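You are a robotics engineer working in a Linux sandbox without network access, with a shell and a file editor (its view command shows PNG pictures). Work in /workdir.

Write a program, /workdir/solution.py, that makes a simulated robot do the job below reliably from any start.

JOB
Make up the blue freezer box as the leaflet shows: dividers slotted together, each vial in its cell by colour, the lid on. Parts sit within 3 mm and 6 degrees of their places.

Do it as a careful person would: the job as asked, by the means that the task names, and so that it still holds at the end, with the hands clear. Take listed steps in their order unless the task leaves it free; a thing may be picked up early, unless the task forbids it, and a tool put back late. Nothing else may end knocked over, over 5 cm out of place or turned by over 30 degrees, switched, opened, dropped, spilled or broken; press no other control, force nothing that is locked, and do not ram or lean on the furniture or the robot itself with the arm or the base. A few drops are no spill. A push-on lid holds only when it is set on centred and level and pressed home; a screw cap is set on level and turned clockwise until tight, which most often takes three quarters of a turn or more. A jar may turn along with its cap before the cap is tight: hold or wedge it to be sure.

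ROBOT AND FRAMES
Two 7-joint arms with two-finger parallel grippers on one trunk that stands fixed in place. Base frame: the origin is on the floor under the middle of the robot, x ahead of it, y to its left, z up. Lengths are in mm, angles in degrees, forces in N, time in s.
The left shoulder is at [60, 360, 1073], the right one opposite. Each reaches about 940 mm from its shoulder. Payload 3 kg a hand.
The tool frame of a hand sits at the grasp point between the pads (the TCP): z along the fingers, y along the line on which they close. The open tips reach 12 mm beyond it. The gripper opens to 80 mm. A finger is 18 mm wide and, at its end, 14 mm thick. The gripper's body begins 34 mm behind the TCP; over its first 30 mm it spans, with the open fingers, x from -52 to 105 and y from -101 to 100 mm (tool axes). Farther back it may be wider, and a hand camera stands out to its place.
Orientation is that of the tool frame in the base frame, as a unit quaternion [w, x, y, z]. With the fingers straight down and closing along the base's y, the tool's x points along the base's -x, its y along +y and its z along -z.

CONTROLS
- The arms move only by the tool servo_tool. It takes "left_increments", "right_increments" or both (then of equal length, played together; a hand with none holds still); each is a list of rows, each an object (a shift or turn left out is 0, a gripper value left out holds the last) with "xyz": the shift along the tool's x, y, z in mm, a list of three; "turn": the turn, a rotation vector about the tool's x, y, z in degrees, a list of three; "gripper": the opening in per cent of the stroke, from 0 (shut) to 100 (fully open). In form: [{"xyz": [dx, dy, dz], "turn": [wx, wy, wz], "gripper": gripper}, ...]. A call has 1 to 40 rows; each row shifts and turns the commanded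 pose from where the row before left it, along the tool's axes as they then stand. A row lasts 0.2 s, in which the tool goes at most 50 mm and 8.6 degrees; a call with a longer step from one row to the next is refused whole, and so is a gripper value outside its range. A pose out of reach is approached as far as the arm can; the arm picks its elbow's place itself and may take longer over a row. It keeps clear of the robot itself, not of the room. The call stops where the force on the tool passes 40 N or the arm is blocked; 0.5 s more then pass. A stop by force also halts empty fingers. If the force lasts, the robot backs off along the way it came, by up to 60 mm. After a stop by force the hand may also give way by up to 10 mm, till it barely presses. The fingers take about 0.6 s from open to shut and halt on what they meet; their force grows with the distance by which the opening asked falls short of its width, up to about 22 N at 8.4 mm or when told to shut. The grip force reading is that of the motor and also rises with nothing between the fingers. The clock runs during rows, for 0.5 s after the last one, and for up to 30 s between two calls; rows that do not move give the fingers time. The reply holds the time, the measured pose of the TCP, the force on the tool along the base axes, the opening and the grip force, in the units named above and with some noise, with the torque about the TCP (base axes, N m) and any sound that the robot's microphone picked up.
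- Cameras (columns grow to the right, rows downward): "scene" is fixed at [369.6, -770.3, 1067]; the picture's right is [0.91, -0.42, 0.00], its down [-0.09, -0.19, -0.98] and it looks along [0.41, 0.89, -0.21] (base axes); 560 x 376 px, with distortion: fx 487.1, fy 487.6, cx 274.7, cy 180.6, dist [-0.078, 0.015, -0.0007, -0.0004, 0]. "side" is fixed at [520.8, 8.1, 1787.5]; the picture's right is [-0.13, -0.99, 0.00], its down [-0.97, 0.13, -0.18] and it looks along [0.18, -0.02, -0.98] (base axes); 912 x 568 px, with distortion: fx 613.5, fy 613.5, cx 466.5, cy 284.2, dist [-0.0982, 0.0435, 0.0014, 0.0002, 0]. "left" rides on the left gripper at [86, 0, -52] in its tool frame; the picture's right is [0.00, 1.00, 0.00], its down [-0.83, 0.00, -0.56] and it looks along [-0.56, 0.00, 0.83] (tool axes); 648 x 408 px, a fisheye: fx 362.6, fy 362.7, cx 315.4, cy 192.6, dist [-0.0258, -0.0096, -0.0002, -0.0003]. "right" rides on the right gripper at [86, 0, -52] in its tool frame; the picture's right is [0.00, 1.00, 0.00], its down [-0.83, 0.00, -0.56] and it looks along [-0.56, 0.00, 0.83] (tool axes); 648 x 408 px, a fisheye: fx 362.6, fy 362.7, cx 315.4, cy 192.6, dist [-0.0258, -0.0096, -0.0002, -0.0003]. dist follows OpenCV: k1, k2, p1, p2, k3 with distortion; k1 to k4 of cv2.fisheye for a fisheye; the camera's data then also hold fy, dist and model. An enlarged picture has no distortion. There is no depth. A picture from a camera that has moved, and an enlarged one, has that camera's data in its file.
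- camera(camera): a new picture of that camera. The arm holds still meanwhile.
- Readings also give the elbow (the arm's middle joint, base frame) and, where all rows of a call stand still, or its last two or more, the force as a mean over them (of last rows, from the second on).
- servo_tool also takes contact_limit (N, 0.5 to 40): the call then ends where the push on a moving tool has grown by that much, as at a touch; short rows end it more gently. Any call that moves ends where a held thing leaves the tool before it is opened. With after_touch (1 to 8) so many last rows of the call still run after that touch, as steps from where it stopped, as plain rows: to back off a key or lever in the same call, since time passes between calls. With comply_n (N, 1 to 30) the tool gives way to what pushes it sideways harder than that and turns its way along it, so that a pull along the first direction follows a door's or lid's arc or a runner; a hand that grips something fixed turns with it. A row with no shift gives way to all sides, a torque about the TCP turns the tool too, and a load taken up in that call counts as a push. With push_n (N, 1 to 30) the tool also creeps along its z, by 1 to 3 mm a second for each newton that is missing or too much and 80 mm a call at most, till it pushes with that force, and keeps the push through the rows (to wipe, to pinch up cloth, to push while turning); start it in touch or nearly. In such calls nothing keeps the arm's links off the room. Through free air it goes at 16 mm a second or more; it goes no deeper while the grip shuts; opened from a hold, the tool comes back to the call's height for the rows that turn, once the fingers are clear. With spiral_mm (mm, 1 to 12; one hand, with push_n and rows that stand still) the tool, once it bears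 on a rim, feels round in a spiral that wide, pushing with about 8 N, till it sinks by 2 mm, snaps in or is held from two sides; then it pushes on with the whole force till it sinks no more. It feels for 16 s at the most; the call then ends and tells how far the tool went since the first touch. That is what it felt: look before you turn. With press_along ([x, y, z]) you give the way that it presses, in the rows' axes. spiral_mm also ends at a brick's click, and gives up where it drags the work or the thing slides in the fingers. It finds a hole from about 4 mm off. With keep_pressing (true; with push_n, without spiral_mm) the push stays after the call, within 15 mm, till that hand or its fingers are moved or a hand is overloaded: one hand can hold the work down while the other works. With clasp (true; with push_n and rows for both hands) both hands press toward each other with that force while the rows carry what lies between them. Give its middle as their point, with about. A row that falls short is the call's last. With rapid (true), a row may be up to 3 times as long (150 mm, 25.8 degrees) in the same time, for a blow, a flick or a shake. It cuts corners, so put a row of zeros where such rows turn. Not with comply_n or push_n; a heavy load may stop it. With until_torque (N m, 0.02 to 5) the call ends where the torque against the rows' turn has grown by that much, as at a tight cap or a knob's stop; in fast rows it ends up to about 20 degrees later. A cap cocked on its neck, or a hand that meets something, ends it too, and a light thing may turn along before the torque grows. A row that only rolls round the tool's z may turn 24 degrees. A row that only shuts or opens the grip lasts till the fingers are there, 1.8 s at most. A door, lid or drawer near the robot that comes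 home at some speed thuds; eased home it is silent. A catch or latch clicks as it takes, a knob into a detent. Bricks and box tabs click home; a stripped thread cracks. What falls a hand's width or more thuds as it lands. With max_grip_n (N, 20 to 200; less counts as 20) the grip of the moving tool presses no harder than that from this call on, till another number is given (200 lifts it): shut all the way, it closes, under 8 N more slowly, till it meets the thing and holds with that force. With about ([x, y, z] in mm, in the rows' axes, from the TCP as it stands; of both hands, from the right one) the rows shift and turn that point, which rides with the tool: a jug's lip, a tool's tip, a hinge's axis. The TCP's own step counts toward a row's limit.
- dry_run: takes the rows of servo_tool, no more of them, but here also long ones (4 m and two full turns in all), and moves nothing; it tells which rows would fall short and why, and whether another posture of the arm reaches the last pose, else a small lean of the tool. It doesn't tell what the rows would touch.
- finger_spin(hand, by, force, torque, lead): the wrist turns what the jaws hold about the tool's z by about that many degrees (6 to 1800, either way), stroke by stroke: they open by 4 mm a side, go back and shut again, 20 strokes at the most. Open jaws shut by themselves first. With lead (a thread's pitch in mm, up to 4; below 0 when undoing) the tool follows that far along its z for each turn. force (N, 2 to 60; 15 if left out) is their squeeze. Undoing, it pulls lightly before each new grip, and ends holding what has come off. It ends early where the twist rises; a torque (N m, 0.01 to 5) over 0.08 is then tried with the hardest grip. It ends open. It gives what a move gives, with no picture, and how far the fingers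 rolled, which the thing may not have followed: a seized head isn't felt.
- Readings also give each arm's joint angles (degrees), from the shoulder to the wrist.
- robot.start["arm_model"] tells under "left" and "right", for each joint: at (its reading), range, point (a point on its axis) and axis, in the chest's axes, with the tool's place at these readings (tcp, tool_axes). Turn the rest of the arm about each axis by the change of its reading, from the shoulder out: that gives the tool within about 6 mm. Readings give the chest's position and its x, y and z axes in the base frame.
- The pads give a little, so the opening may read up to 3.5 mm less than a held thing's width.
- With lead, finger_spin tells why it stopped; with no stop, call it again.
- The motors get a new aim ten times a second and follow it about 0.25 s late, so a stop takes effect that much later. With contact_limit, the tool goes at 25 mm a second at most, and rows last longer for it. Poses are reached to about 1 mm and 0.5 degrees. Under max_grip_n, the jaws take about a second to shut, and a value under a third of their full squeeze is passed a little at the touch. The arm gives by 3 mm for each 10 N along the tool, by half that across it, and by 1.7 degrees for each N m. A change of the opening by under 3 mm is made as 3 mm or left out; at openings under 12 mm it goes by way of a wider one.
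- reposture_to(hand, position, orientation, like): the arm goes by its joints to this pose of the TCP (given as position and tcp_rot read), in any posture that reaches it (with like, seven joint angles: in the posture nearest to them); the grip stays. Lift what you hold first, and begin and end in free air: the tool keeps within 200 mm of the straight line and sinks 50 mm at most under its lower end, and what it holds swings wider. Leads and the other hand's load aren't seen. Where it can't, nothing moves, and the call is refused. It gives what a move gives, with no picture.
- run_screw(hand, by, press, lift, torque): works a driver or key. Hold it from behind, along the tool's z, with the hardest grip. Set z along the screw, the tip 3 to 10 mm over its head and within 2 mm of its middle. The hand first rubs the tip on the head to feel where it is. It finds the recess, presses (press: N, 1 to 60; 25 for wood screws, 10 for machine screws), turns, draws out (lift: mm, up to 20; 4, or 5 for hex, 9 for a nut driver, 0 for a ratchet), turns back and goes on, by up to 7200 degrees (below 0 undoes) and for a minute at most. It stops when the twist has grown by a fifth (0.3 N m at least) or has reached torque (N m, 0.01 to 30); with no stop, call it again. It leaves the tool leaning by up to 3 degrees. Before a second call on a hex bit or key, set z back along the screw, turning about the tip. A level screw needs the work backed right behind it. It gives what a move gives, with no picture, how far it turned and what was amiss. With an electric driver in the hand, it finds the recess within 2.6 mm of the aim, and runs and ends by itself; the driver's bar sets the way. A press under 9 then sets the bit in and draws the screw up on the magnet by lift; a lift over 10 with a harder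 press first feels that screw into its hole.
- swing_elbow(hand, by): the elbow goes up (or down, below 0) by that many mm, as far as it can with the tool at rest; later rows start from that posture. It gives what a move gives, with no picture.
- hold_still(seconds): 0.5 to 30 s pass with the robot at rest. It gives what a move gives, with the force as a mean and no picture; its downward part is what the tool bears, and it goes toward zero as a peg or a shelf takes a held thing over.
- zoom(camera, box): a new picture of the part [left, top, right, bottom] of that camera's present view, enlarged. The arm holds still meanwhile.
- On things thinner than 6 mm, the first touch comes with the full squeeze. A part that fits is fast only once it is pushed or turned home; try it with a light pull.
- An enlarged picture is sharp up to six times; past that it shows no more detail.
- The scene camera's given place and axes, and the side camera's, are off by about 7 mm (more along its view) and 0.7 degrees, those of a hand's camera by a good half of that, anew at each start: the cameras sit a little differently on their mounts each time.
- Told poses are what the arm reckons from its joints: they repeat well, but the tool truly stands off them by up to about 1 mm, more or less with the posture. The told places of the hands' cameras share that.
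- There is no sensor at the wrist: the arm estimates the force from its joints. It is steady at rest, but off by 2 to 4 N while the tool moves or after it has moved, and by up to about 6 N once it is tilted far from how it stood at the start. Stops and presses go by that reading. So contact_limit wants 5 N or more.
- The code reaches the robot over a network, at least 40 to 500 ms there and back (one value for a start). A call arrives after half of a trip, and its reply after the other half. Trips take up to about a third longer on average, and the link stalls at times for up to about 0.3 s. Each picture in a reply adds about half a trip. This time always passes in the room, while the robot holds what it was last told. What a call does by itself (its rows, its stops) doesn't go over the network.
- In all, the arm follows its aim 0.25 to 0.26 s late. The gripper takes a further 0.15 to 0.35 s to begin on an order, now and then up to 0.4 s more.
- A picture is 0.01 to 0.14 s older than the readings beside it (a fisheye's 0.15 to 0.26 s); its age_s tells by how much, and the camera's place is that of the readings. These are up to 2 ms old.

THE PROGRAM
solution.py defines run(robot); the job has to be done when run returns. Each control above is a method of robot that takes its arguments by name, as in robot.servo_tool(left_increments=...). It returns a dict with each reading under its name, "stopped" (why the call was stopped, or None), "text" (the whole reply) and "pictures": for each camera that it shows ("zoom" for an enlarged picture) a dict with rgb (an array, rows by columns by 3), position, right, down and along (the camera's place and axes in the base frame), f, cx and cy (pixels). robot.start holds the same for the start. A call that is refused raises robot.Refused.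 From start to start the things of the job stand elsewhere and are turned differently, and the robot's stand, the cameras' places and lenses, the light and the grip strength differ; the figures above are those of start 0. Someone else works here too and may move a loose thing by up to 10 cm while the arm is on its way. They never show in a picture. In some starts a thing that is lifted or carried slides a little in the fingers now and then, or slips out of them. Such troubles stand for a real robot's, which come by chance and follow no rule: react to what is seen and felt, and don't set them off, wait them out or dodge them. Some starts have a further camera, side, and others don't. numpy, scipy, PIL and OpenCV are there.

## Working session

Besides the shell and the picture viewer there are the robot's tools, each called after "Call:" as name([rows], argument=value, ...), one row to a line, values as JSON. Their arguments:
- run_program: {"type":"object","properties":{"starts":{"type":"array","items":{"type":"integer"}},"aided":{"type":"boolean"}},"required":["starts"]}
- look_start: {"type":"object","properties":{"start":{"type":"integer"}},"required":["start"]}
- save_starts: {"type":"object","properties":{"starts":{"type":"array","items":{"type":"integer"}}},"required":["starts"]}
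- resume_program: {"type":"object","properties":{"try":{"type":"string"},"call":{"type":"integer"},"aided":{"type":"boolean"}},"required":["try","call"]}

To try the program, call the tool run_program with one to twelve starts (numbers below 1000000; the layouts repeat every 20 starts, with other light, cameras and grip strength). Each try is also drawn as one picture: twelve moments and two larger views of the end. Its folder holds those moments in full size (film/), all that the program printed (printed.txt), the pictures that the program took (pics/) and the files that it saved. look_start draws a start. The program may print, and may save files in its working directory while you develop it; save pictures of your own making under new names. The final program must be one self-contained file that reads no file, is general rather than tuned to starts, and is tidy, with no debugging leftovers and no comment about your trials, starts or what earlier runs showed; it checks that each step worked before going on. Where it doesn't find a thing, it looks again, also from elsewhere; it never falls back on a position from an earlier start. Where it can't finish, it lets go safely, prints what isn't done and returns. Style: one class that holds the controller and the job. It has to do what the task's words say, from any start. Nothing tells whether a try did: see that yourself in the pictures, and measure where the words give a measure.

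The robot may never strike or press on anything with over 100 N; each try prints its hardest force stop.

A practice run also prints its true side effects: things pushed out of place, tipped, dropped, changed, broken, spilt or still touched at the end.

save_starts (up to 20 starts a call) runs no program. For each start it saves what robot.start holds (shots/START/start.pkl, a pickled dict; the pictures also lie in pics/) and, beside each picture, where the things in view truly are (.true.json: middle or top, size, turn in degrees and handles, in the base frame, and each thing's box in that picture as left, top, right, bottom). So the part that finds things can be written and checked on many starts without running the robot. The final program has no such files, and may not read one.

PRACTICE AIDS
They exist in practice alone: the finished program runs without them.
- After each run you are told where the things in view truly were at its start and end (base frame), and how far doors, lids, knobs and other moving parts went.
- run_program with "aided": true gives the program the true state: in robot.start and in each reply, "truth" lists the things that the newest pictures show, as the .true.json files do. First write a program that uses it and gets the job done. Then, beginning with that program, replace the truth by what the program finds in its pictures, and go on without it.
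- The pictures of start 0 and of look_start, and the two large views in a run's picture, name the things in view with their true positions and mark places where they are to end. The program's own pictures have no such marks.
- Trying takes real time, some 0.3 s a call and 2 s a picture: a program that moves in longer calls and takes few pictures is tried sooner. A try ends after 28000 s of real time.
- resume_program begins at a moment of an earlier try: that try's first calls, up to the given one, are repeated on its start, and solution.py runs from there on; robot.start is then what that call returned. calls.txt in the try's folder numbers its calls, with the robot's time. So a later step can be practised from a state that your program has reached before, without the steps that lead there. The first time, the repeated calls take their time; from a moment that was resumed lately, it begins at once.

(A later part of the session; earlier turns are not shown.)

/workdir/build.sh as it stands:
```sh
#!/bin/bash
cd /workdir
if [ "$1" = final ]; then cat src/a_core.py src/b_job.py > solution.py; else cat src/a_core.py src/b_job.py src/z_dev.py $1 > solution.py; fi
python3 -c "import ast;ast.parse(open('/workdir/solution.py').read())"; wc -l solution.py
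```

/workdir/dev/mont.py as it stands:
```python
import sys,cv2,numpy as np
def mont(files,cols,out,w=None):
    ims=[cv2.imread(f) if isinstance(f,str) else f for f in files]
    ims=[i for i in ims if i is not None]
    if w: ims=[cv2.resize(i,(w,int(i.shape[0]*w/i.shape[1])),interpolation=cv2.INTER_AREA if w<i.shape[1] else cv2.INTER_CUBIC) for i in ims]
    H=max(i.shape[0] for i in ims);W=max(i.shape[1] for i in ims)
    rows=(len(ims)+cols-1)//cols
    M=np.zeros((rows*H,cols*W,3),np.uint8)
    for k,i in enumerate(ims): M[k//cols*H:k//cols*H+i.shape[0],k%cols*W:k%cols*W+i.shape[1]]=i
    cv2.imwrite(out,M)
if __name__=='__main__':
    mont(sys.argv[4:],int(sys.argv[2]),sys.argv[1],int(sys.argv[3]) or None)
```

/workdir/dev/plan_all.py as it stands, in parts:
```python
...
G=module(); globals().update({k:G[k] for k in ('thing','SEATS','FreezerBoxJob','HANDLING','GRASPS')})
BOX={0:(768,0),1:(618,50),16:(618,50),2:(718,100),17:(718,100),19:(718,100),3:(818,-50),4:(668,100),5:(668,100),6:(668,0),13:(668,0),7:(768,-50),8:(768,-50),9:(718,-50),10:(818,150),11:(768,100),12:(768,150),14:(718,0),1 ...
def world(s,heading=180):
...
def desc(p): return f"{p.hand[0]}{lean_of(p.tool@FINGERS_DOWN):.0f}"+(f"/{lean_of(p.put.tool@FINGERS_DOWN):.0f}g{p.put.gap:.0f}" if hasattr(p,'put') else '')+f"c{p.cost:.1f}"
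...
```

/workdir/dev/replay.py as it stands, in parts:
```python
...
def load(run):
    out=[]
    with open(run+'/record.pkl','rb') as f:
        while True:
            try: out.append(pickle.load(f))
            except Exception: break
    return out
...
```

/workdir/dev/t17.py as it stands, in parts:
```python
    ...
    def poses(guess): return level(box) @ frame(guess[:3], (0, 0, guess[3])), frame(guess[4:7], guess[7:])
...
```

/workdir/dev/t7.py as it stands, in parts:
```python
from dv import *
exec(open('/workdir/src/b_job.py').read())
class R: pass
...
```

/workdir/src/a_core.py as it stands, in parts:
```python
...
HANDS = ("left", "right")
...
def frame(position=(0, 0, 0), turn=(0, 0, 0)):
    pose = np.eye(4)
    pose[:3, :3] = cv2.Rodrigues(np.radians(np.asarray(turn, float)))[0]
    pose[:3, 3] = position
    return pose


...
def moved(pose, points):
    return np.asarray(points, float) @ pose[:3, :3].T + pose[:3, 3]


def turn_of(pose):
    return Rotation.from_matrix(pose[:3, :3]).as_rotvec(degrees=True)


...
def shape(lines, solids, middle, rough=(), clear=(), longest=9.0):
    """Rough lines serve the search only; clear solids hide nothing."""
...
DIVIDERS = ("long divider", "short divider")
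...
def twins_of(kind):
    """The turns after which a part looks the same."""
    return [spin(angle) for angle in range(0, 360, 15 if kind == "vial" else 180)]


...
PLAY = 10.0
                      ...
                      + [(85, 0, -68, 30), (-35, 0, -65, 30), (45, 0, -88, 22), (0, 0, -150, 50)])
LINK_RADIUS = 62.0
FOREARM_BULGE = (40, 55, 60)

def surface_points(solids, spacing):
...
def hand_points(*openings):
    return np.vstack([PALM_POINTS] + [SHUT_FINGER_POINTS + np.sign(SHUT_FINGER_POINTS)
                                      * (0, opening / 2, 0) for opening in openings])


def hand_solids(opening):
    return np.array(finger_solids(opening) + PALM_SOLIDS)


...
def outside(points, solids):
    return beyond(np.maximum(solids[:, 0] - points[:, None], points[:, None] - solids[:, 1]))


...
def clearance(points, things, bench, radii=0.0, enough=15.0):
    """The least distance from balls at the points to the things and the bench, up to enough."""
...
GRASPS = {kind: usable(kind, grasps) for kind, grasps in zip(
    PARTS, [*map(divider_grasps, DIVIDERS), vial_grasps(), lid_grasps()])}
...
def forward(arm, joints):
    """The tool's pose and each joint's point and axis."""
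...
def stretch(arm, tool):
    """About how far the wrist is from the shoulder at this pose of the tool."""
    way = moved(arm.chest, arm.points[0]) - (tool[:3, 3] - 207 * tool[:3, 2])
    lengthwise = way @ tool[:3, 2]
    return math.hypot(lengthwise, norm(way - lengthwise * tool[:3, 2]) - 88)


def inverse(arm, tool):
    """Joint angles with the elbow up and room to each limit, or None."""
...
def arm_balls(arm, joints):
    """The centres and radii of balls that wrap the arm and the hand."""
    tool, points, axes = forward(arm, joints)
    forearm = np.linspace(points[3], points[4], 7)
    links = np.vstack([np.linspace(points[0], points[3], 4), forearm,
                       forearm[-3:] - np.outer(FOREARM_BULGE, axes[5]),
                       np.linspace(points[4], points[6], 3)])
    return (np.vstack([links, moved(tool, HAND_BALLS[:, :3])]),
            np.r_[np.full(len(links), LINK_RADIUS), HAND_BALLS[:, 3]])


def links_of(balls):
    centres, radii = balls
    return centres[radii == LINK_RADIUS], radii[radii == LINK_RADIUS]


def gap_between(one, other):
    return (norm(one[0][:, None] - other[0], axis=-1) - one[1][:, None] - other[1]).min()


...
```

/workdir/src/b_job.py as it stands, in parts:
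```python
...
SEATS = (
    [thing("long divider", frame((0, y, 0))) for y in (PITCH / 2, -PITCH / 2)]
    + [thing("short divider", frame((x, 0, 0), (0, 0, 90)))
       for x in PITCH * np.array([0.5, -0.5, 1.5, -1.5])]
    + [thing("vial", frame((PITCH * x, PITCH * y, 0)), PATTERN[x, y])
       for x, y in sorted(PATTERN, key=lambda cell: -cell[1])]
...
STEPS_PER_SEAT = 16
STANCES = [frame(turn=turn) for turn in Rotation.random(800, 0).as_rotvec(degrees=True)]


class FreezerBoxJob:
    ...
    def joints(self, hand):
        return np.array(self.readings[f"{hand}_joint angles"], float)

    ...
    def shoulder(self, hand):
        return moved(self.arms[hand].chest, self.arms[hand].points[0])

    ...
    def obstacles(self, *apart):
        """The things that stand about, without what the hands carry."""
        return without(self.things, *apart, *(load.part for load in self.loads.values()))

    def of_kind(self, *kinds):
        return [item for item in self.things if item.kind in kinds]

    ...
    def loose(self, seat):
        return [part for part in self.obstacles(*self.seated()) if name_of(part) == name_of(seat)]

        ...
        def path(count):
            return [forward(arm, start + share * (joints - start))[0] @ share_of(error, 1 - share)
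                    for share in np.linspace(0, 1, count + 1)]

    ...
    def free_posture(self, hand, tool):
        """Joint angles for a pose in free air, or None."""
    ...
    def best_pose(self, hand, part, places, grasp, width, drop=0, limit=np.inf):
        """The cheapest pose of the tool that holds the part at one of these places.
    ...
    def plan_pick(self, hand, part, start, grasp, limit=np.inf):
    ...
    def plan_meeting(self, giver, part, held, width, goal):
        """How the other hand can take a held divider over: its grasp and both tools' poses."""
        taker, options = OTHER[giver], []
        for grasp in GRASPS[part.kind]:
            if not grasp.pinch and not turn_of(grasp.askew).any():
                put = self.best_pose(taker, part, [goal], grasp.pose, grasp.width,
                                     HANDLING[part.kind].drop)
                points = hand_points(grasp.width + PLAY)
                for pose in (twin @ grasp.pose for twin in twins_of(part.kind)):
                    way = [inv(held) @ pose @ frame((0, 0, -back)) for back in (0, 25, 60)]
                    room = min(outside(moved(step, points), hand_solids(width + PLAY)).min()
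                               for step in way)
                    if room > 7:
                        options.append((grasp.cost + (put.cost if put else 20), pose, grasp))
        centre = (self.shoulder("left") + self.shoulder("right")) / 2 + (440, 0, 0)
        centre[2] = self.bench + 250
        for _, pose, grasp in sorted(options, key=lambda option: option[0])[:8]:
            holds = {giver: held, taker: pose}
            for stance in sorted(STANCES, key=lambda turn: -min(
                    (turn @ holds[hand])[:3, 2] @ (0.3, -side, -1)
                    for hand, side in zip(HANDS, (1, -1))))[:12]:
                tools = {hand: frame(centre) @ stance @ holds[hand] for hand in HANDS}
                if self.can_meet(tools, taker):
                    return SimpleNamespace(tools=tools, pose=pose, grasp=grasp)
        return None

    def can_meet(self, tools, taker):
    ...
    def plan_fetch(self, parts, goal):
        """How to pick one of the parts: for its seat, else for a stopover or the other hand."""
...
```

```bash
cd /workdir; python3 - <<'E'
def edit(p):
    s=open(p).read()
    def rep(a,b,n=1):
        nonlocal s
        assert s.count(a)==n,(s.count(a),a)
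        s=s.replace(a,b); open(p,'w').write(s)
    return rep
rep=edit('/workdir/src/b_job.py')
rep('''        centre = (self.shoulder("left") + self.shoulder("right")) / 2 + (440, 0, 0)
        centre[2] = self.bench + 250
        for _, pose, grasp in sorted(options, key=lambda option: option[0])[:8]:
            holds = {giver: held, taker: pose}
            for stance in sorted(STANCES, key=lambda turn: -min(
                    (turn @ holds[hand])[:3, 2] @ (0.3, -side, -1)
                    for hand, side in zip(HANDS, (1, -1))))[:12]:
                tools = {hand: frame(centre) @ stance @ holds[hand] for hand in HANDS}
                if self.can_meet(tools, taker):
                    return SimpleNamespace(tools=tools, pose=pose, grasp=grasp)
        return None
''','''        options = sorted(options, key=lambda option: option[0])[:8]
        middle = (self.shoulder("left")[1] + self.shoulder("right")[1]) / 2
        for (back, height), (_, pose, grasp) in itertools.product(MEETING_PLACES, options):
            centre = frame((self.box.pose[0, 3] - back, middle, self.bench + height))
            holds = {giver: held, taker: pose}
            ease = np.min([STANCES[:, :3, :3] @ holds[hand][:3, 2] @ (0.3, -side, -1)
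                           for hand, side in zip(HANDS, (1, -1))], 0)
            for stance in STANCES[np.argsort(-ease)[:12]]:
                tools = {hand: centre @ stance @ holds[hand] for hand in HANDS}
                if self.can_meet(tools, taker):
                    return SimpleNamespace(tools=tools, pose=pose, grasp=grasp)
        return None
''')
rep('''STANCES = [frame(turn=turn) for turn in Rotation.random(800, 0).as_rotvec(degrees=True)]
''','''
# Where the hands may meet, in front of the box and over the bench, and how a part may be turned there.
MEETING_PLACES = ((100, 160), (100, 220), (160, 200), (240, 250))
STANCES = np.array([frame(turn=turn) for turn in Rotation.random(800, 0).as_rotvec(degrees=True)])
''')
E
cat > dev/t42.py <<'E'
"""planner stress test: a random flat divider. usage: t42.py seed0 seed1"""
from plan_all import *
def scenario(seed):
    rng=np.random.default_rng(seed); s=int(rng.integers(20)); job=world(s)
    while not job.of_kind('divider board') or len(job.of_kind(*DIVIDERS))<6: s=int(rng.integers(20)); job=world(s)
    k=int(rng.integers(6))
    for seat in SEATS[:k]: job.loose(seat)[0].pose=job.box.pose@seat.pose
    seat=SEATS[k]; L=job.loose(seat); v=L[0]
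    for o,st in zip(L[1:],[x for x in SEATS[k+1:] if x.kind==seat.kind]): o.pose=job.box.pose@st.pose
    start=v.pose[:2,3].copy()
    for _ in range(999):
        c=start+rng.uniform(0,1)*(job.box.pose[:2,3]-start)+rng.normal(0,60,2)
        if c[0]<BOX[s][0]-185: continue
        h=rng.uniform(-180,180); ok=False
        for z in (741.3,751.3,763.3):
            p=frame((*c,z),(0,0,h))@frame(turn=(rng.choice([90,-90]),0,0))@frame((0,0,-20))
            P=moved(p,surface_points(v.shape.solids*(1,0,1),8))
            if clearance(P,job.obstacles(v),-1e9,8)>1 and (z<745 or clearance(np.array([(*c,z-3)]),job.obstacles(v),-1e9,20)<(0 if z<755 else 14)): ok=True; break
        if ok: break
    v.pose=p
    return s,job,v,seat,h
if __name__=='__main__':
  for seed in range(int(sys.argv[1]),int(sys.argv[2])):
    s,job,v,seat,h=scenario(seed); t=time.time(); goal=job.box.pose@seat.pose; res='NONE'
    for m in (G['MARGIN'],G['TIGHT_MARGIN']):
        job.margin=m; p=job.plan_fetch([v],goal); job.margin=G['MARGIN']
        if p:
            res=desc(p)+(' TIGHT' if m<0 else ''); hand,pose,width=p.hand,p.grasp.pose,p.grasp.width
            for n in range(3):
                if job.best_pose(hand,v,[goal],pose,width,18): res+=' OK'; break
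                mt=job.plan_meeting(hand,v,pose,width,goal)
                if not mt: res+=' NOMEET'; break
                c=(mt.tools[hand]@inv(pose))[:3,3]; res+=f' meet({BOX[s][0]-c[0]:.0f},{c[2]-740:.0f})'
                hand,pose,width=G['OTHER'][hand],mt.pose,mt.grasp.width
            break
    print(seed,s,BOX[s],v.kind[0],moved(v.pose,(0,0,20)).round()-(*BOX[s],740),round(h),res,f'{time.time()-t:.0f}s',flush=True)
E
cd dev; (timeout 500 python3 t42.py 0 25 > /tmp/o0 2>&1 &); timeout 500 python3 t42.py 25 50; sleep 20; cat /tmp/o0
```

```text
25 10 (818, 150) l [-26. 117.   1.] -179 NONE 1s
26 17 (718, 100) s [-119.  138.   23.] 105 NONE 139s
27 0 (768, 0) s [ 27. 133.  23.] 155 NONE 135s
28 13 (668, 0) s [-125.  108.    1.] 21 l24/66g15c24.2 TIGHT OK 82s
29 18 (818, 50) l [-134.    8.    1.] -113 r0c8.4 meet(100,160) OK 8s
30 2 (718, 100) l [-165.    3.    1.] 10 r0c8.3 meet(100,160) OK 13s
31 10 (818, 150) s [  7. 133.  23.] 64 l12c9.3 meet(100,160) meet(100,160) meet(100,160) 61s
32 17 (718, 100) l [-124.   18.    1.] -66 l0c8.4 meet(100,160) OK 9s
33 17 (718, 100) s [ -4. 119.  23.] 32 l12c9.0 meet(100,160) OK 49s
0 17 (718, 100) s [ 80. 138.  23.] -150 l12/78g18c16.7 OK 1s
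1 9 (718, -50) s [-164. -110.    1.] 15 l12/78g18c17.8 OK 2s
2 16 (618, 50) l [-118.  119.   23.] -84 r0c7.2 meet(100,160) OK 12s
3 16 (618, 50) l [-56. 411.   1.] -39 l0c8.4 meet(100,160) OK 18s
4 14 (718, 0) s [ 75. 129.   1.] 39 l24c12.9 TIGHT meet(100,160) OK 78s
5 13 (668, 0) s [ 29. 359.  23.] 55 NONE 143s
6 8 (768, -50) s [-147.  130.    1.] 103 l12/78g18c18.4 OK 2s
7 18 (818, 50) s [-84. 123.  23.] 19 l12/78g18c20.7 OK 2s
8 14 (718, 0) l [ 71. 235.  23.] -93 l0c7.4 meet(100,160) OK 11s
9 8 (768, -50) s [107. 242.   1.] 102 l12/78g14c20.0 OK 1s
10 15 (668, 50) s [  83. -110.    1.] 146 NONE 1s
11 2 (718, 100) l [ 64. 272.  23.] 127 l0c7.3 meet(100,160) OK 9s
12 12 (768, 150) l [-100.   47.    1.] -74 l0c8.5 meet(100,160) OK 7s
13 17 (718, 100) s [-114.  137.   23.] 100 l12/78g14c15.9 OK 2s
14 3 (818, -50) s [-130.    7.    1.] 51 NONE 138s
15 18 (818, 50) s [ 79. 162.  23.] 147 l24c11.8 meet(100,160) OK 5s
16 10 (818, 150) s [ 51. 138.  23.] 153 l12c8.9 meet(100,160) meet(100,160) meet(100,160) 8s
```

```bash
cd /workdir/dev; pkill -f t42.py; cat > t43.py <<'E'
from t42 import *
for seed in map(int,sys.argv[1:]):
    s,job,v,seat,h=scenario(seed); goal=job.box.pose@seat.pose; print(seed,BOX[s],goal[:3,3]-(*BOX[s],0))
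    t=time.time()
    picks=sorted(filter(None,(job.plan_pick(hand,v,v.pose,g) for g in GRASPS[v.kind] for hand in HANDS)),key=lambda p:p.cost)
    print(len(picks),'picks',time.time()-t)
    for hand in HANDS:
        ok=[(g,job.best_pose(hand,v,[goal],g.pose,g.width,18)) for g in GRASPS[v.kind]]
        print(hand,'can put',[(tuple(g.pose[[0,2],3].round().astype(int).tolist()),round(np.degrees(np.arctan2(g.pose[0,2],-g.pose[2,2])))) for g,p in ok if p and not g.pinch and not turn_of(g.askew).any()],'pinch',sum(1 for g,p in ok if p and g.pinch))
    seen=set()
    for p in picks:
        key=(id(p.grasp))
        if key in seen: continue
        seen.add(key)
        opts=[]
        for g in GRASPS[v.kind]:
            if not g.pinch and not turn_of(g.askew).any():
                pts=hand_points(g.width+PLAY)
                for pose in (tw@g.pose for tw in twins_of(v.kind)):
                    room=min(outside(moved(inv(p.grasp.pose)@pose@frame((0,0,-b)),pts),hand_solids(p.grasp.width+PLAY)).min() for b in (0,25,60))
                    if room>2: opts.append((tuple(pose[[0,2],3].round().astype(int).tolist()),round(np.degrees(np.arctan2(pose[0,2],-pose[2,2]))),round(room)))
        print(desc(p),p.grasp.width,p.grasp.pose[:3,3].round(),p.grasp.pose[:3,2].round(1),len(opts),sorted(set(opts))[:8])
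        if len(seen)>9: break
E
python3 t43.py 14 2>&1 | cut -c1-330
```

```text
14 (818, -50) [  0.   -33.75 762.  ]
69 picks 1.3596713542938232
left can put [((0, 41), 45), ((0, 41), -45), ((0, 40), 60), ((0, 40), -60), ((-22, 41), 30), ((22, 41), -30), ((-22, 41), 45), ((22, 41), -45), ((22, 40), -60)] pinch 0
right can put [((0, 41), 15), ((0, 41), -15), ((0, 41), 30), ((0, 41), -30), ((0, 41), 45), ((0, 41), -45), ((0, 40), -60), ((-22, 40), 0), ((22, 40), 0), ((-22, 41), 15), ((-22, 41), -15), ((22, 41), 15), ((22, 41), -15), ((-22, 41), 30), ((-22, 41), -30), ((22, 41), 30), ((22, 41), -30), ((-22, 41), 45), ((-22, 41), -45), ((22
l0c8.2 64.4 [  0. -11.  30.] [0. 1. 0.] 20 [((-22, -1), 135, 17), ((-22, -1), 150, 7), ((-22, 0), 120, 7), ((-22, 41), 30, 4), ((0, 0), -120, 6), ((0, 0), -120, 7), ((0, 0), 120, 6), ((0, 0), 120, 7)]
l0c8.2 64.4 [  0. -11.  20.] [0. 1. 0.] 24 [((-22, -1), 135, 10), ((-22, -1), 150, 9), ((-22, 41), 15, 4), ((-22, 41), 30, 9), ((-22, 41), 45, 10), ((0, -1), -135, 4), ((0, -1), 135, 4), ((22, -1), -150, 9)]
l0c8.2 64.4 [  0. -11.  10.] [0. 1. 0.] 46 [((-22, -1), 150, 4), ((-22, 40), 0, 10), ((-22, 40), 60, 7), ((-22, 41), -15, 6), ((-22, 41), 15, 14), ((-22, 41), 30, 15), ((-22, 41), 45, 17), ((0, 40), -60, 6)]
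r0c8.3 40.0 [  0. -11.  20.] [-0.  1. -0.] 30 [((-34, 20), 60, 9), ((-34, 20), 120, 9), ((-33, 20), 45, 8), ((-33, 20), 75, 10), ((-33, 20), 105, 10), ((-33, 20), 135, 8), ((-32, 20), 30, 9), ((-32, 20), 90, 12)]
r0c8.3 40.0 [ 22. -11.  20.] [-0.  1. -0.] 38 [((-34, 20), 60, 27), ((-34, 20), 120, 27), ((-33, 20), 45, 23), ((-33, 20), 75, 28), ((-33, 20), 105, 28), ((-33, 20), 135, 23), ((-32, 20), 30, 19), ((-32, 20), 90, 30)]
l0c8.7 40.0 [ 22. -11.  20.] [ 0.  1. -0.] 24 [((-32, 20), 30, 5), ((-32, 20), 150, 5), ((-22, -1), 135, 17), ((-22, -1), 150, 21), ((-22, -1), 165, 10), ((-22, 0), 120, 4), ((-22, 40), 60, 4), ((-22, 41), 15, 10)]
l0c8.7 40.0 [  0. -11.  20.] [ 0.  1. -0.] 30 [((-32, 20), 30, 7), ((-32, 20), 150, 7), ((-22, -1), 135, 4), ((-22, 41), 45, 4), ((22, -1), -135, 4), ((22, 41), -45, 4), ((32, 20), -150, 9), ((32, 20), -90, 12)]
r0c8.7 64.4 [  0. -11.  10.] [-0.  1. -0.] 20 [((-22, -1), 150, 4), ((-22, 40), 60, 7), ((-22, 41), 30, 7), ((-22, 41), 45, 17), ((0, 40), -60, 6), ((0, 40), -60, 7), ((0, 40), 60, 6), ((0, 40), 60, 7)]
r0c8.8 64.4 [  0. -11.  20.] [-0.  1. -0.] 24 [((-22, -1), 135, 10), ((-22, -1), 150, 9), ((-22, -1), 165, 4), ((-22, 41), 30, 9), ((-22, 41), 45, 10), ((0, 41), -45, 4), ((0, 41), 45, 4), ((22, -1), -165, 4)]
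r0c8.8 64.4 [  0. -11.  30.] [-0.  1. -0.] 46 [((-22, -1), -165, 6), ((-22, -1), 135, 17), ((-22, -1), 150, 15), ((-22, -1), 165, 14), ((-22, 0), -180, 10), ((-22, 0), 120, 7), ((-22, 0), 180, 10), ((-22, 41), 30, 4)]
```

```bash
cd /workdir/dev; cat > t44.py <<'E'
from t42 import *
import collections
for seed in map(int,sys.argv[1:]):
    s,job,v,seat,h=scenario(seed); goal=job.box.pose@seat.pose; print(seed,BOX[s],goal[:3,3]-(*BOX[s],0))
    picks=sorted(filter(None,(job.plan_pick(hand,v,v.pose,g) for g in GRASPS[v.kind] for hand in HANDS)),key=lambda p:p.cost)
    def can_meet(tools,taker):
        why=[]
        P={}
        for name,hand,tool in [('giver',G['OTHER'][taker],tools[G['OTHER'][taker]]),('taker',taker,tools[taker]),('wait',taker,tools[taker]@frame((0,0,-150)))]:
            if stretch(job.arms[hand],tool)>706: why.append(name+' far')
            elif inverse(job.arms[hand],tool) is None: why.append(name+' ik')
            elif (q:=job.free_posture(hand,tool)) is None: why.append(name+' hit')
            else: P[name]=q
        if not why:
            if abs(P['wait']-P['taker']).max()>=60: why.append('jump')
            b=[arm_balls(job.arms[G['OTHER'][taker]],P['giver']),arm_balls(job.arms[taker],P['taker'])]
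            g=min(gap_between(links_of(o),t) for o,t in zip(b,b[::-1]))
            if g<=15: why.append(f'gap{int(g//10)*10}')
        C[','.join(why) or 'OK']+=1
        return False
    job.can_meet=can_meet
    for p in picks[:4]:
        C=collections.Counter(); t=time.time()
        job.plan_meeting(p.hand,v,p.grasp.pose,p.grasp.width,goal)
        print(desc(p),p.grasp.width,p.grasp.pose[:3,3].round(),C.most_common(9),round(time.time()-t))
E
python3 t44.py 14 5 2>&1 | cut -c1-330
```

```text
14 (818, -50) [  0.   -33.75 762.  ]
l0c8.2 64.4 [  0. -11.  30.] [('gap-10', 172), ('gap-20', 60), ('taker ik,wait ik', 59), ('giver ik', 30), ('giver ik,taker ik,wait ik', 19), ('taker ik', 17), ('wait far', 15), ('jump,gap-10', 4), ('wait ik', 3)] 9
l0c8.2 64.4 [  0. -11.  20.] [('gap-10', 189), ('taker ik,wait ik', 85), ('giver ik', 63), ('taker ik', 16), ('giver ik,taker ik,wait ik', 12), ('wait ik', 5), ('taker ik,wait far', 4), ('wait far', 4), ('giver ik,taker ik', 3)] 9
l0c8.2 64.4 [  0. -11.  10.] [('gap-10', 218), ('taker ik,wait ik', 66), ('giver ik', 41), ('taker ik', 13), ('wait far', 12), ('wait ik', 11), ('giver ik,taker ik', 7), ('giver far', 6), ('giver ik,taker ik,wait ik', 4)] 9
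r0c8.3 40.0 [  0. -11.  20.] [('gap-10', 239), ('taker ik,wait ik', 34), ('giver ik', 31), ('taker far,wait far', 21), ('wait far', 15), ('giver ik,taker ik,wait ik', 10), ('giver far', 9), ('giver far,taker ik,wait ik', 6), ('giver hit', 4)] 8
5 (668, 0) [  0.   -33.75 762.  ]
l0c7.2 64.4 [  0. -11.  30.] [('gap-10', 155), ('taker ik,wait ik', 77), ('gap-20', 41), ('giver ik', 37), ('giver ik,taker ik,wait ik', 29), ('wait ik', 17), ('taker ik', 16), ('taker hit', 5), ('giver ik,wait ik', 5)] 10
l0c7.2 64.4 [  0. -11.  20.] [('gap-10', 132), ('taker ik,wait ik', 86), ('giver ik', 82), ('giver ik,taker ik,wait ik', 24), ('giver ik,wait ik', 22), ('wait ik', 17), ('taker ik', 10), ('giver ik,taker ik', 8), ('taker hit', 3)] 9
l0c7.2 64.4 [  0. -11.  10.] [('gap-10', 213), ('taker ik,wait ik', 47), ('giver ik,taker ik,wait ik', 34), ('wait ik', 29), ('giver ik', 21), ('giver ik,wait ik', 16), ('taker ik', 10), ('taker hit', 7), ('giver ik,taker ik', 7)] 10
l0c7.3 40.0 [-22. -11.  20.] [('gap0', 177), ('taker ik,wait ik', 82), ('giver ik', 35), ('giver ik,taker ik,wait ik', 35), ('wait ik', 27), ('taker ik', 14), ('taker hit', 6), ('giver ik,taker ik', 6), ('giver ik,wait ik', 2)] 9
```

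```bash
cd /workdir/dev; cat > t45.py <<'E'
from t42 import *
s,job,v,seat,h=scenario(14); goal=job.box.pose@seat.pose
for hand in HANDS:
    tool,points,axes=forward(job.arms[hand],job.joints(hand)); print(moved(inv(tool),points).round())
    b=arm_balls(job.arms[hand],job.joints(hand)); print(moved(inv(tool),b[0][4:17]).round().tolist())
E
python3 t45.py; grep -h -o "meet the other arm[^.]*\." ../runs/01[5678]*/calls.txt | sort | uniq -c | sort -rn | head; grep -l "meet the other" ../runs/*/log.txt | head; grep -h "meet the other" ../runs/*/log.txt | head -3
```

```text
[[ 580.  245.  -27.]
 [ 580.  245.  -27.]
 [ 501.  218. -332.]
 [ 428.  187. -310.]
 [  81.   35. -207.]
 [  81.   35. -207.]
 [   0.    0. -100.]]
[[428.0, 187.0, -310.0], [370.0, 161.0, -293.0], [312.0, 136.0, -276.0], [254.0, 111.0, -259.0], [196.0, 86.0, -241.0], [138.0, 61.0, -224.0], [81.0, 35.0, -207.0], [212.0, 49.0, -241.0], [161.0, 10.0, -224.0], [105.0, -19.0, -207.0], [81.0, 35.0, -207.0], [40.0, 18.0, -154.0], [0.0, 0.0, -100.0]]
[[ 417. -119.   -4.]
 [ 417. -119.   -4.]
 [ 522. -135. -302.]
 [ 447. -114. -330.]
 [  85.  -21. -207.]
 [  85.  -21. -207.]
 [   0.    0. -100.]]
[[447.0, -114.0, -330.0], [387.0, -98.0, -309.0], [326.0, -83.0, -289.0], [266.0, -67.0, -268.0], [206.0, -52.0, -248.0], [146.0, -36.0, -227.0], [85.0, -21.0, -207.0], [196.0, -91.0, -248.0], [133.0, -90.0, -227.0], [71.0, -79.0, -207.0], [85.0, -21.0, -207.0], [43.0, -10.0, -153.0], [0.0, 0.0, -100.0]]
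```

```bash
cd /workdir/dev; cat > t46.py <<'E'
from dv import *
from replay import load
def tool(r,h):
    w,x,y,z=r[h+'_tcp_rot']; return frame(r[h+'_position'],Rotation.from_quat([x,y,z,w]).as_rotvec(degrees=True))
for run in sorted(glob.glob('/workdir/runs/01[5678]_*')):
    if not os.path.exists(run+'/record.pkl'): continue
    best=None; texts=set()
    for i,(n,a,r) in enumerate(load(run)):
        if 'left_position' not in r: continue
        if 'other arm' in r.get('text',''): texts.add((i,[l for l in r['text'].split('\n') if 'other arm' in l][0][:200]))
        L,R=tool(r,'left'),tool(r,'right')
        if norm((L-R)[:3,3])<110:
            g=outside(moved(inv(L)@R,hand_points(round(r['right_grip_width']))),hand_solids(r['left_grip_width'])).min()
            if best is None or g<best[0]: best=(round(g,1),i,round(np.degrees(np.arccos(L[:3,2]@R[:3,2]))),round(norm((L-R)[:3,3])))
    if best or texts: print(run[-11:],best,sorted(texts)[:2])
E
python3 t46.py
```

```text
016_start42 (np.float64(22.9), 156, 90, 71) []
016_start44 (np.float64(22.0), 436, 93, 53) []
016_start58 (np.float64(55.0), 182, 109, 83) []
017_start65 (np.float64(8.2), 374, 111, 40) []
017_start74 None [(294, 'left hand out of reach, approached as far as the arm can: row 4 (row 4: the arm would meet the other arm; short by 6.0 mm and 2.0 degrees)'), (295, 'left hand out of reach, approached as far as the arm can: row 1 (row 1: the arm would meet the other arm; short by 7.0 mm and 5.0 degrees)')]
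018_start63 (np.float64(19.5), 97, 77, 42) []
```

```bash
cd /workdir; python3 - <<'E'
def edit(p):
    s=open(p).read()
    def rep(a,b,n=1):
        nonlocal s
        assert s.count(a)==n,(s.count(a),a)
        s=s.replace(a,b); open(p,'w').write(s)
    return rep
rep=edit('/workdir/src/a_core.py')
rep("np.linspace(points[4], points[6], 3)])","np.linspace(points[4], moved(tool, WRIST), 3)[1:]])")
rep("way = moved(arm.chest, arm.points[0]) - (tool[:3, 3] - 207 * tool[:3, 2])","way = moved(arm.chest, arm.points[0]) - moved(tool, WRIST)")
rep("LINK_RADIUS = 62.0\n","WRIST = (0, 0, -207)\nLINK_RADIUS = 62.0\n")
E
cd dev; (timeout 500 python3 t42.py 0 25 > /tmp/o0 2>&1 &); timeout 500 python3 t42.py 25 50; sleep 20; cat /tmp/o0
```

```text
25 10 (818, 150) l [-26. 117.   1.] -179 NONE 2s
26 17 (718, 100) s [-119.  138.   23.] 105 l24/66g18c18.4 OK 2s
27 0 (768, 0) s [ 27. 133.  23.] 155 l0c7.8 meet(100,160) meet(100,160) OK 10s
28 13 (668, 0) s [-125.  108.    1.] 21 r0c8.3 meet(100,160) OK 9s
29 18 (818, 50) l [-134.    8.    1.] -113 r0c8.4 meet(100,160) OK 8s
30 2 (718, 100) l [-165.    3.    1.] 10 r0c8.3 meet(100,160) OK 12s
31 10 (818, 150) s [  7. 133.  23.] 64 l0c7.1 meet(100,160) meet(100,160) meet(100,160) 7s
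32 17 (718, 100) l [-124.   18.    1.] -66 l0c8.4 meet(100,160) OK 7s
33 17 (718, 100) s [ -4. 119.  23.] 32 l24/66g18c17.8 OK 1s
34 1 (618, 50) l [-23. 120.  23.] 14 l0c7.2 meet(100,160) OK 9s
35 2 (718, 100) s [-162.  129.    1.] 115 l24/66g18c19.6 OK 2s
36 7 (768, -50) l [103. 270.   1.] -78 l24c15.6 meet(100,160) OK 8s
37 3 (818, -50) s [-98. 136.  23.] -65 l0c7.2 meet(100,160) OK 10s
38 4 (668, 100) s [-115.  198.   23.] 95 l24/66g18c18.5 OK 3s
39 19 (718, 100) s [-145.  255.   23.] -7 l0c7.0 meet(100,160) OK 12s
40 11 (768, 100) s [ 34. 378.  23.] -121 l0c7.2 meet(100,160) OK 10s
41 13 (668, 0) s [-110.  212.   23.] -38 l12/78g14c16.1 OK 4s
42 1 (618, 50) s [ 51. 127.  23.] -98 l0c7.4 meet(100,160) OK 11s
43 10 (818, 150) s [-33. 125.  23.] 160 l12/78g18c19.5 OK 2s
44 13 (668, 0) l [-151.  -25.    1.] -110 r0c8.3 meet(100,160) OK 17s
45 18 (818, 50) s [-128.  111.    1.] -47 l12/78g18c21.2 OK 3s
46 10 (818, 150) s [-113.   85.    1.] -149 l24/66g15c19.8 OK 2s
47 1 (618, 50) s [-126.  -48.    1.] 168 l0c8.3 meet(100,160) OK 14s
48 2 (718, 100) s [-152.  202.   23.] -169 r24/66g18c20.3 OK 3s
49 0 (768, 0) s [ 11. 354.  23.] 133 l24/66g18c21.5 OK 2s
0 17 (718, 100) s [ 80. 138.  23.] -150 l12/78g18c16.7 OK 1s
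1 9 (718, -50) s [-164. -110.    1.] 15 l12/78g18c17.8 OK 2s
2 16 (618, 50) l [-118.  119.   23.] -84 r0c7.2 meet(100,160) OK 13s
3 16 (618, 50) l [-56. 411.   1.] -39 l0c8.4 meet(100,160) OK 10s
4 14 (718, 0) s [ 75. 129.   1.] 39 l0c8.7 meet(100,160) OK 6s
5 13 (668, 0) s [ 29. 359.  23.] 55 l0c7.2 meet(100,160) meet(100,160) OK 10s
6 8 (768, -50) s [-147.  130.    1.] 103 l12/78g18c18.4 OK 2s
7 18 (818, 50) s [-84. 123.  23.] 19 l12/78g18c20.7 OK 1s
8 14 (718, 0) l [ 71. 235.  23.] -93 l0c7.4 meet(100,160) OK 9s
9 8 (768, -50) s [107. 242.   1.] 102 l12/78g14c20.0 OK 1s
10 15 (668, 50) s [  83. -110.    1.] 146 NONE 1s
11 2 (718, 100) l [ 64. 272.  23.] 127 l0c7.3 meet(100,160) OK 7s
12 12 (768, 150) l [-100.   47.    1.] -74 l0c8.5 meet(100,160) OK 6s
13 17 (718, 100) s [-114.  137.   23.] 100 l12/78g14c15.9 OK 2s
14 3 (818, -50) s [-130.    7.    1.] 51 l0c8.2 meet(100,160) meet(100,160) OK 9s
15 18 (818, 50) s [ 79. 162.  23.] 147 l24c11.8 meet(100,160) OK 7s
16 10 (818, 150) s [ 51. 138.  23.] 153 l12c8.9 meet(100,160) meet(100,160) meet(100,160) 11s
17 14 (718, 0) s [-167.  280.   23.] -167 l0c7.1 meet(100,160) OK 15s
18 17 (718, 100) s [-147.   -4.    1.] -161 r0c8.3 meet(100,160) OK 14s
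19 11 (768, 100) s [-94. 362.  23.] -157 l0c7.1 meet(100,160) OK 10s
20 17 (718, 100) l [107. 158.  23.] -141 l0c7.2 meet(100,160) OK 13s
21 6 (668, 0) s [-154.  328.   23.] -74 r24/66g15c17.0 OK 3s
22 15 (668, 50) s [-134.  187.   23.] -15 r24/66g18c17.6 OK 4s
23 0 (768, 0) s [-120.  120.    1.] -1 r0c8.4 meet(100,160) OK 12s
24 7 (768, -50) l [ 93. 170.  23.] 84 NONE 1s
```

```bash
cd /workdir; python3 - <<'E'
def edit(p):
    s=open(p).read()
    def rep(a,b,n=1):
        nonlocal s
        assert s.count(a)==n,(s.count(a),a)
        s=s.replace(a,b); open(p,'w').write(s)
    return rep
rep=edit('/workdir/src/b_job.py')
rep('''        """How the other hand can take a held divider over: its grasp and both tools' poses."""
''','''        """How the other hand can take a held divider over: its grasp and both tools' poses.

        A hand that can't set it in takes it low, so that it can hand the upper edge back.
        """
''')
rep('''                points = hand_points(grasp.width + PLAY)
                for pose in''','''                cost = grasp.cost + put.cost if put else 40 + grasp.pose[2, 3] / 10
                points = hand_points(grasp.width + PLAY)
                for pose in''')
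rep("options.append((grasp.cost + (put.cost if put else 20), pose, grasp))","options.append((cost, pose, grasp))")
E
cd dev; (python3 t42.py 16 17; python3 t42.py 31 32; python3 t42.py 14 15;python3 t42.py 5 6; python3 t42.py 27 28 ) & python3 plan_all.py 0 1 2 3 4 10 12 18; wait; cd ..; ./build.sh; python3 dev/replay.py 018_start64 0 100 zzz | tail -5 | cut -c1-200
```

```text
16 10 (818, 150) s [ 51. 138.  23.] 153 l12c8.9 meet(100,160) meet(100,160) OK 10s
0 (768, 0) lo:l30/30g6c4.2 lo:l15/15g15c3.9 sh:l15/15g12c3.3 sh:l15/15g15c3.7 sh:l15/15g15c4.2 sh:l15/15g15c3.7 vi:l15/15g0c1.0 vi:r15/15g0c0.7 vi:r15/15g0c2.0 vi:l30/30g0c1.7 vi:r15/15g0c0.8 vi:r15/15g0c2.0 vi:r0/0g0c0.4 li:r15/15g0c1.7 16s
31 10 (818, 150) s [  7. 133.  23.] 64 l0c7.1 meet(100,160) meet(100,160) meet(100,160) 13s
1 (618, 50) lo:l0/0g6c2.1 lo:l0/0g15c3.3 sh:r0/0g12c2.7 sh:l0/0g15c3.1 sh:l0/0g15c3.2 sh:l0/0g15c3.2 vi:l0/0g0c0.0 vi:r0/0g0c0.1 vi:l0/0g0c0.4 vi:l0/0g0c0.0 vi:r0/0g0c0.0 vi:r0/0g0c0.5 vi:l0/0g0c0.4 li:r0/0g0c0.6 16s
14 3 (818, -50) s [-130.    7.    1.] 51 l0c8.2 meet(100,160) meet(100,160) OK 15s
2 (718, 100) [green lies -60] lo:l0/0g6c2.1 lo:l0/0g15c3.3 sh:l0/0g12c2.7 sh:l0/0g15c3.0 sh:l0/0g15c3.1 sh:l0/0g15c3.1 vi:l0/0g0c0.1 vi:l0/0g0c0.4 vi:r44/45g2c6.9 vi:l0/0g0c0.1 vi:r15/15g0c1.4 vi:l0/0g0c0.6 vi:r0/0g0c1.1 li:r15/15g0c1.8 17s
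5 13 (668, 0) s [ 29. 359.  23.] 55 l0c7.2 meet(100,160) meet(100,160) OK 17s
27 0 (768, 0) s [ 27. 133.  23.] 155 l0c7.8 meet(100,160) meet(100,160) OK 15s
3 (818, -50) lo:RELAY l15c0.7(13s) lo:l30/30g15c11.1 sh:l30/30g10c6.8(4s) sh:l30/30g15c6.2 sh:l45/45g15c8.5 sh:l30/30g15c5.5 vi:r30/30g0c1.7 vi:r30/30g0c1.9 vi:r15/15g0c2.7 vi:r30/30g0c2.4 vi:r15/15g0c0.7 vi:r15/15g0c2.1 vi:r15/15g0c1.9 li:r15/15g0c2.3 31s
4 (668, 100) [green lies -90] lo:l0/0g6c2.1 lo:l0/0g15c3.3 sh:l0/0g12c2.8 sh:l0/0g15c3.1 sh:l0/0g15c3.2 sh:l0/0g15c3.1 vi:l0/0g0c0.1 vi:l0/0g0c0.8 vi:r44/45g2c7.2 vi:l0/0g0c0.1 vi:r0/0g0c0.3 vi:l0/0g0c1.3 vi:r0/0g0c0.5 li:r0/0g0c0.6 17s
10 (818, 150) lo:l15/15g6c5.0 lo:l16/15g15c10.5 sh:l15/15g12c3.3 sh:l15/15g15c3.7 sh:l15/15g15c3.7 sh:l15/15g15c3.7 vi:l15/15g0c0.5 vi:l15/15g0c1.9 vi:l30/30g6c4.6 vi:l15/15g0c0.5 vi:r45/45g0c5.4 vi:l15/15g0c3.4 vi:l30/30g6c3.8 li:RELAY r45/45g0c4.7 19s
12 (768, 150) lo:l0/0g6c2.2 lo:l0/0g15c3.4 sh:l0/0g12c2.8 sh:l0/0g15c3.1 sh:l0/0g15c3.2 sh:l0/0g15c3.1 vi:l0/0g0c0.1 vi:l0/0g0c0.3 vi:l15/15g0c2.4 vi:l0/0g0c0.1 vi:l15/15g0c1.1 vi:l0/0g0c1.3 vi:l15/15g0c1.9 li:l30/30g0c5.1 14s
18 (818, 50) lo:l30/30g6c8.2 lo:l30/30g15c6.6 sh:l30/30g10c4.1 sh:l15/15g15c4.1 sh:l30/30g15c4.7 sh:l15/15g15c3.5 vi:l30/30g0c1.7 vi:r30/30g0c4.0 vi:l30/30g6c4.9 vi:l30/30g0c1.9 vi:r30/30g0c1.9 vi:r38/38g2c5.0 vi:r30/30g6c3.9 li:r45/45g0c4.4 23s
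1971 solution.py
   [73] fit fit_vial green vial n=4 q=0.27 at [ 473.96 -131.7   751.27] yaw 114.1 lean 93.6 d [ 1.25  1.29 -1.27] [11.5   3.63  0.01]
   [73] fit fit_vial green vial n=4 q=0.49 at [ 436.96 -176.61  756.01] yaw 160.4 lean 98.4 d [ 1.05  0.   -0.26] [-20.58   8.54  -0.01]
   [73] fit find_lid blue lid n=4 q=0.71 at [ 687.06 -114.41  749.  ] yaw 89.2 lean 0.5 d [ 0.01  0.13 -0.87] [-0.51  0.01 -0.09]
DIVERGED at 74 reposture_to recorded servo_tool
```

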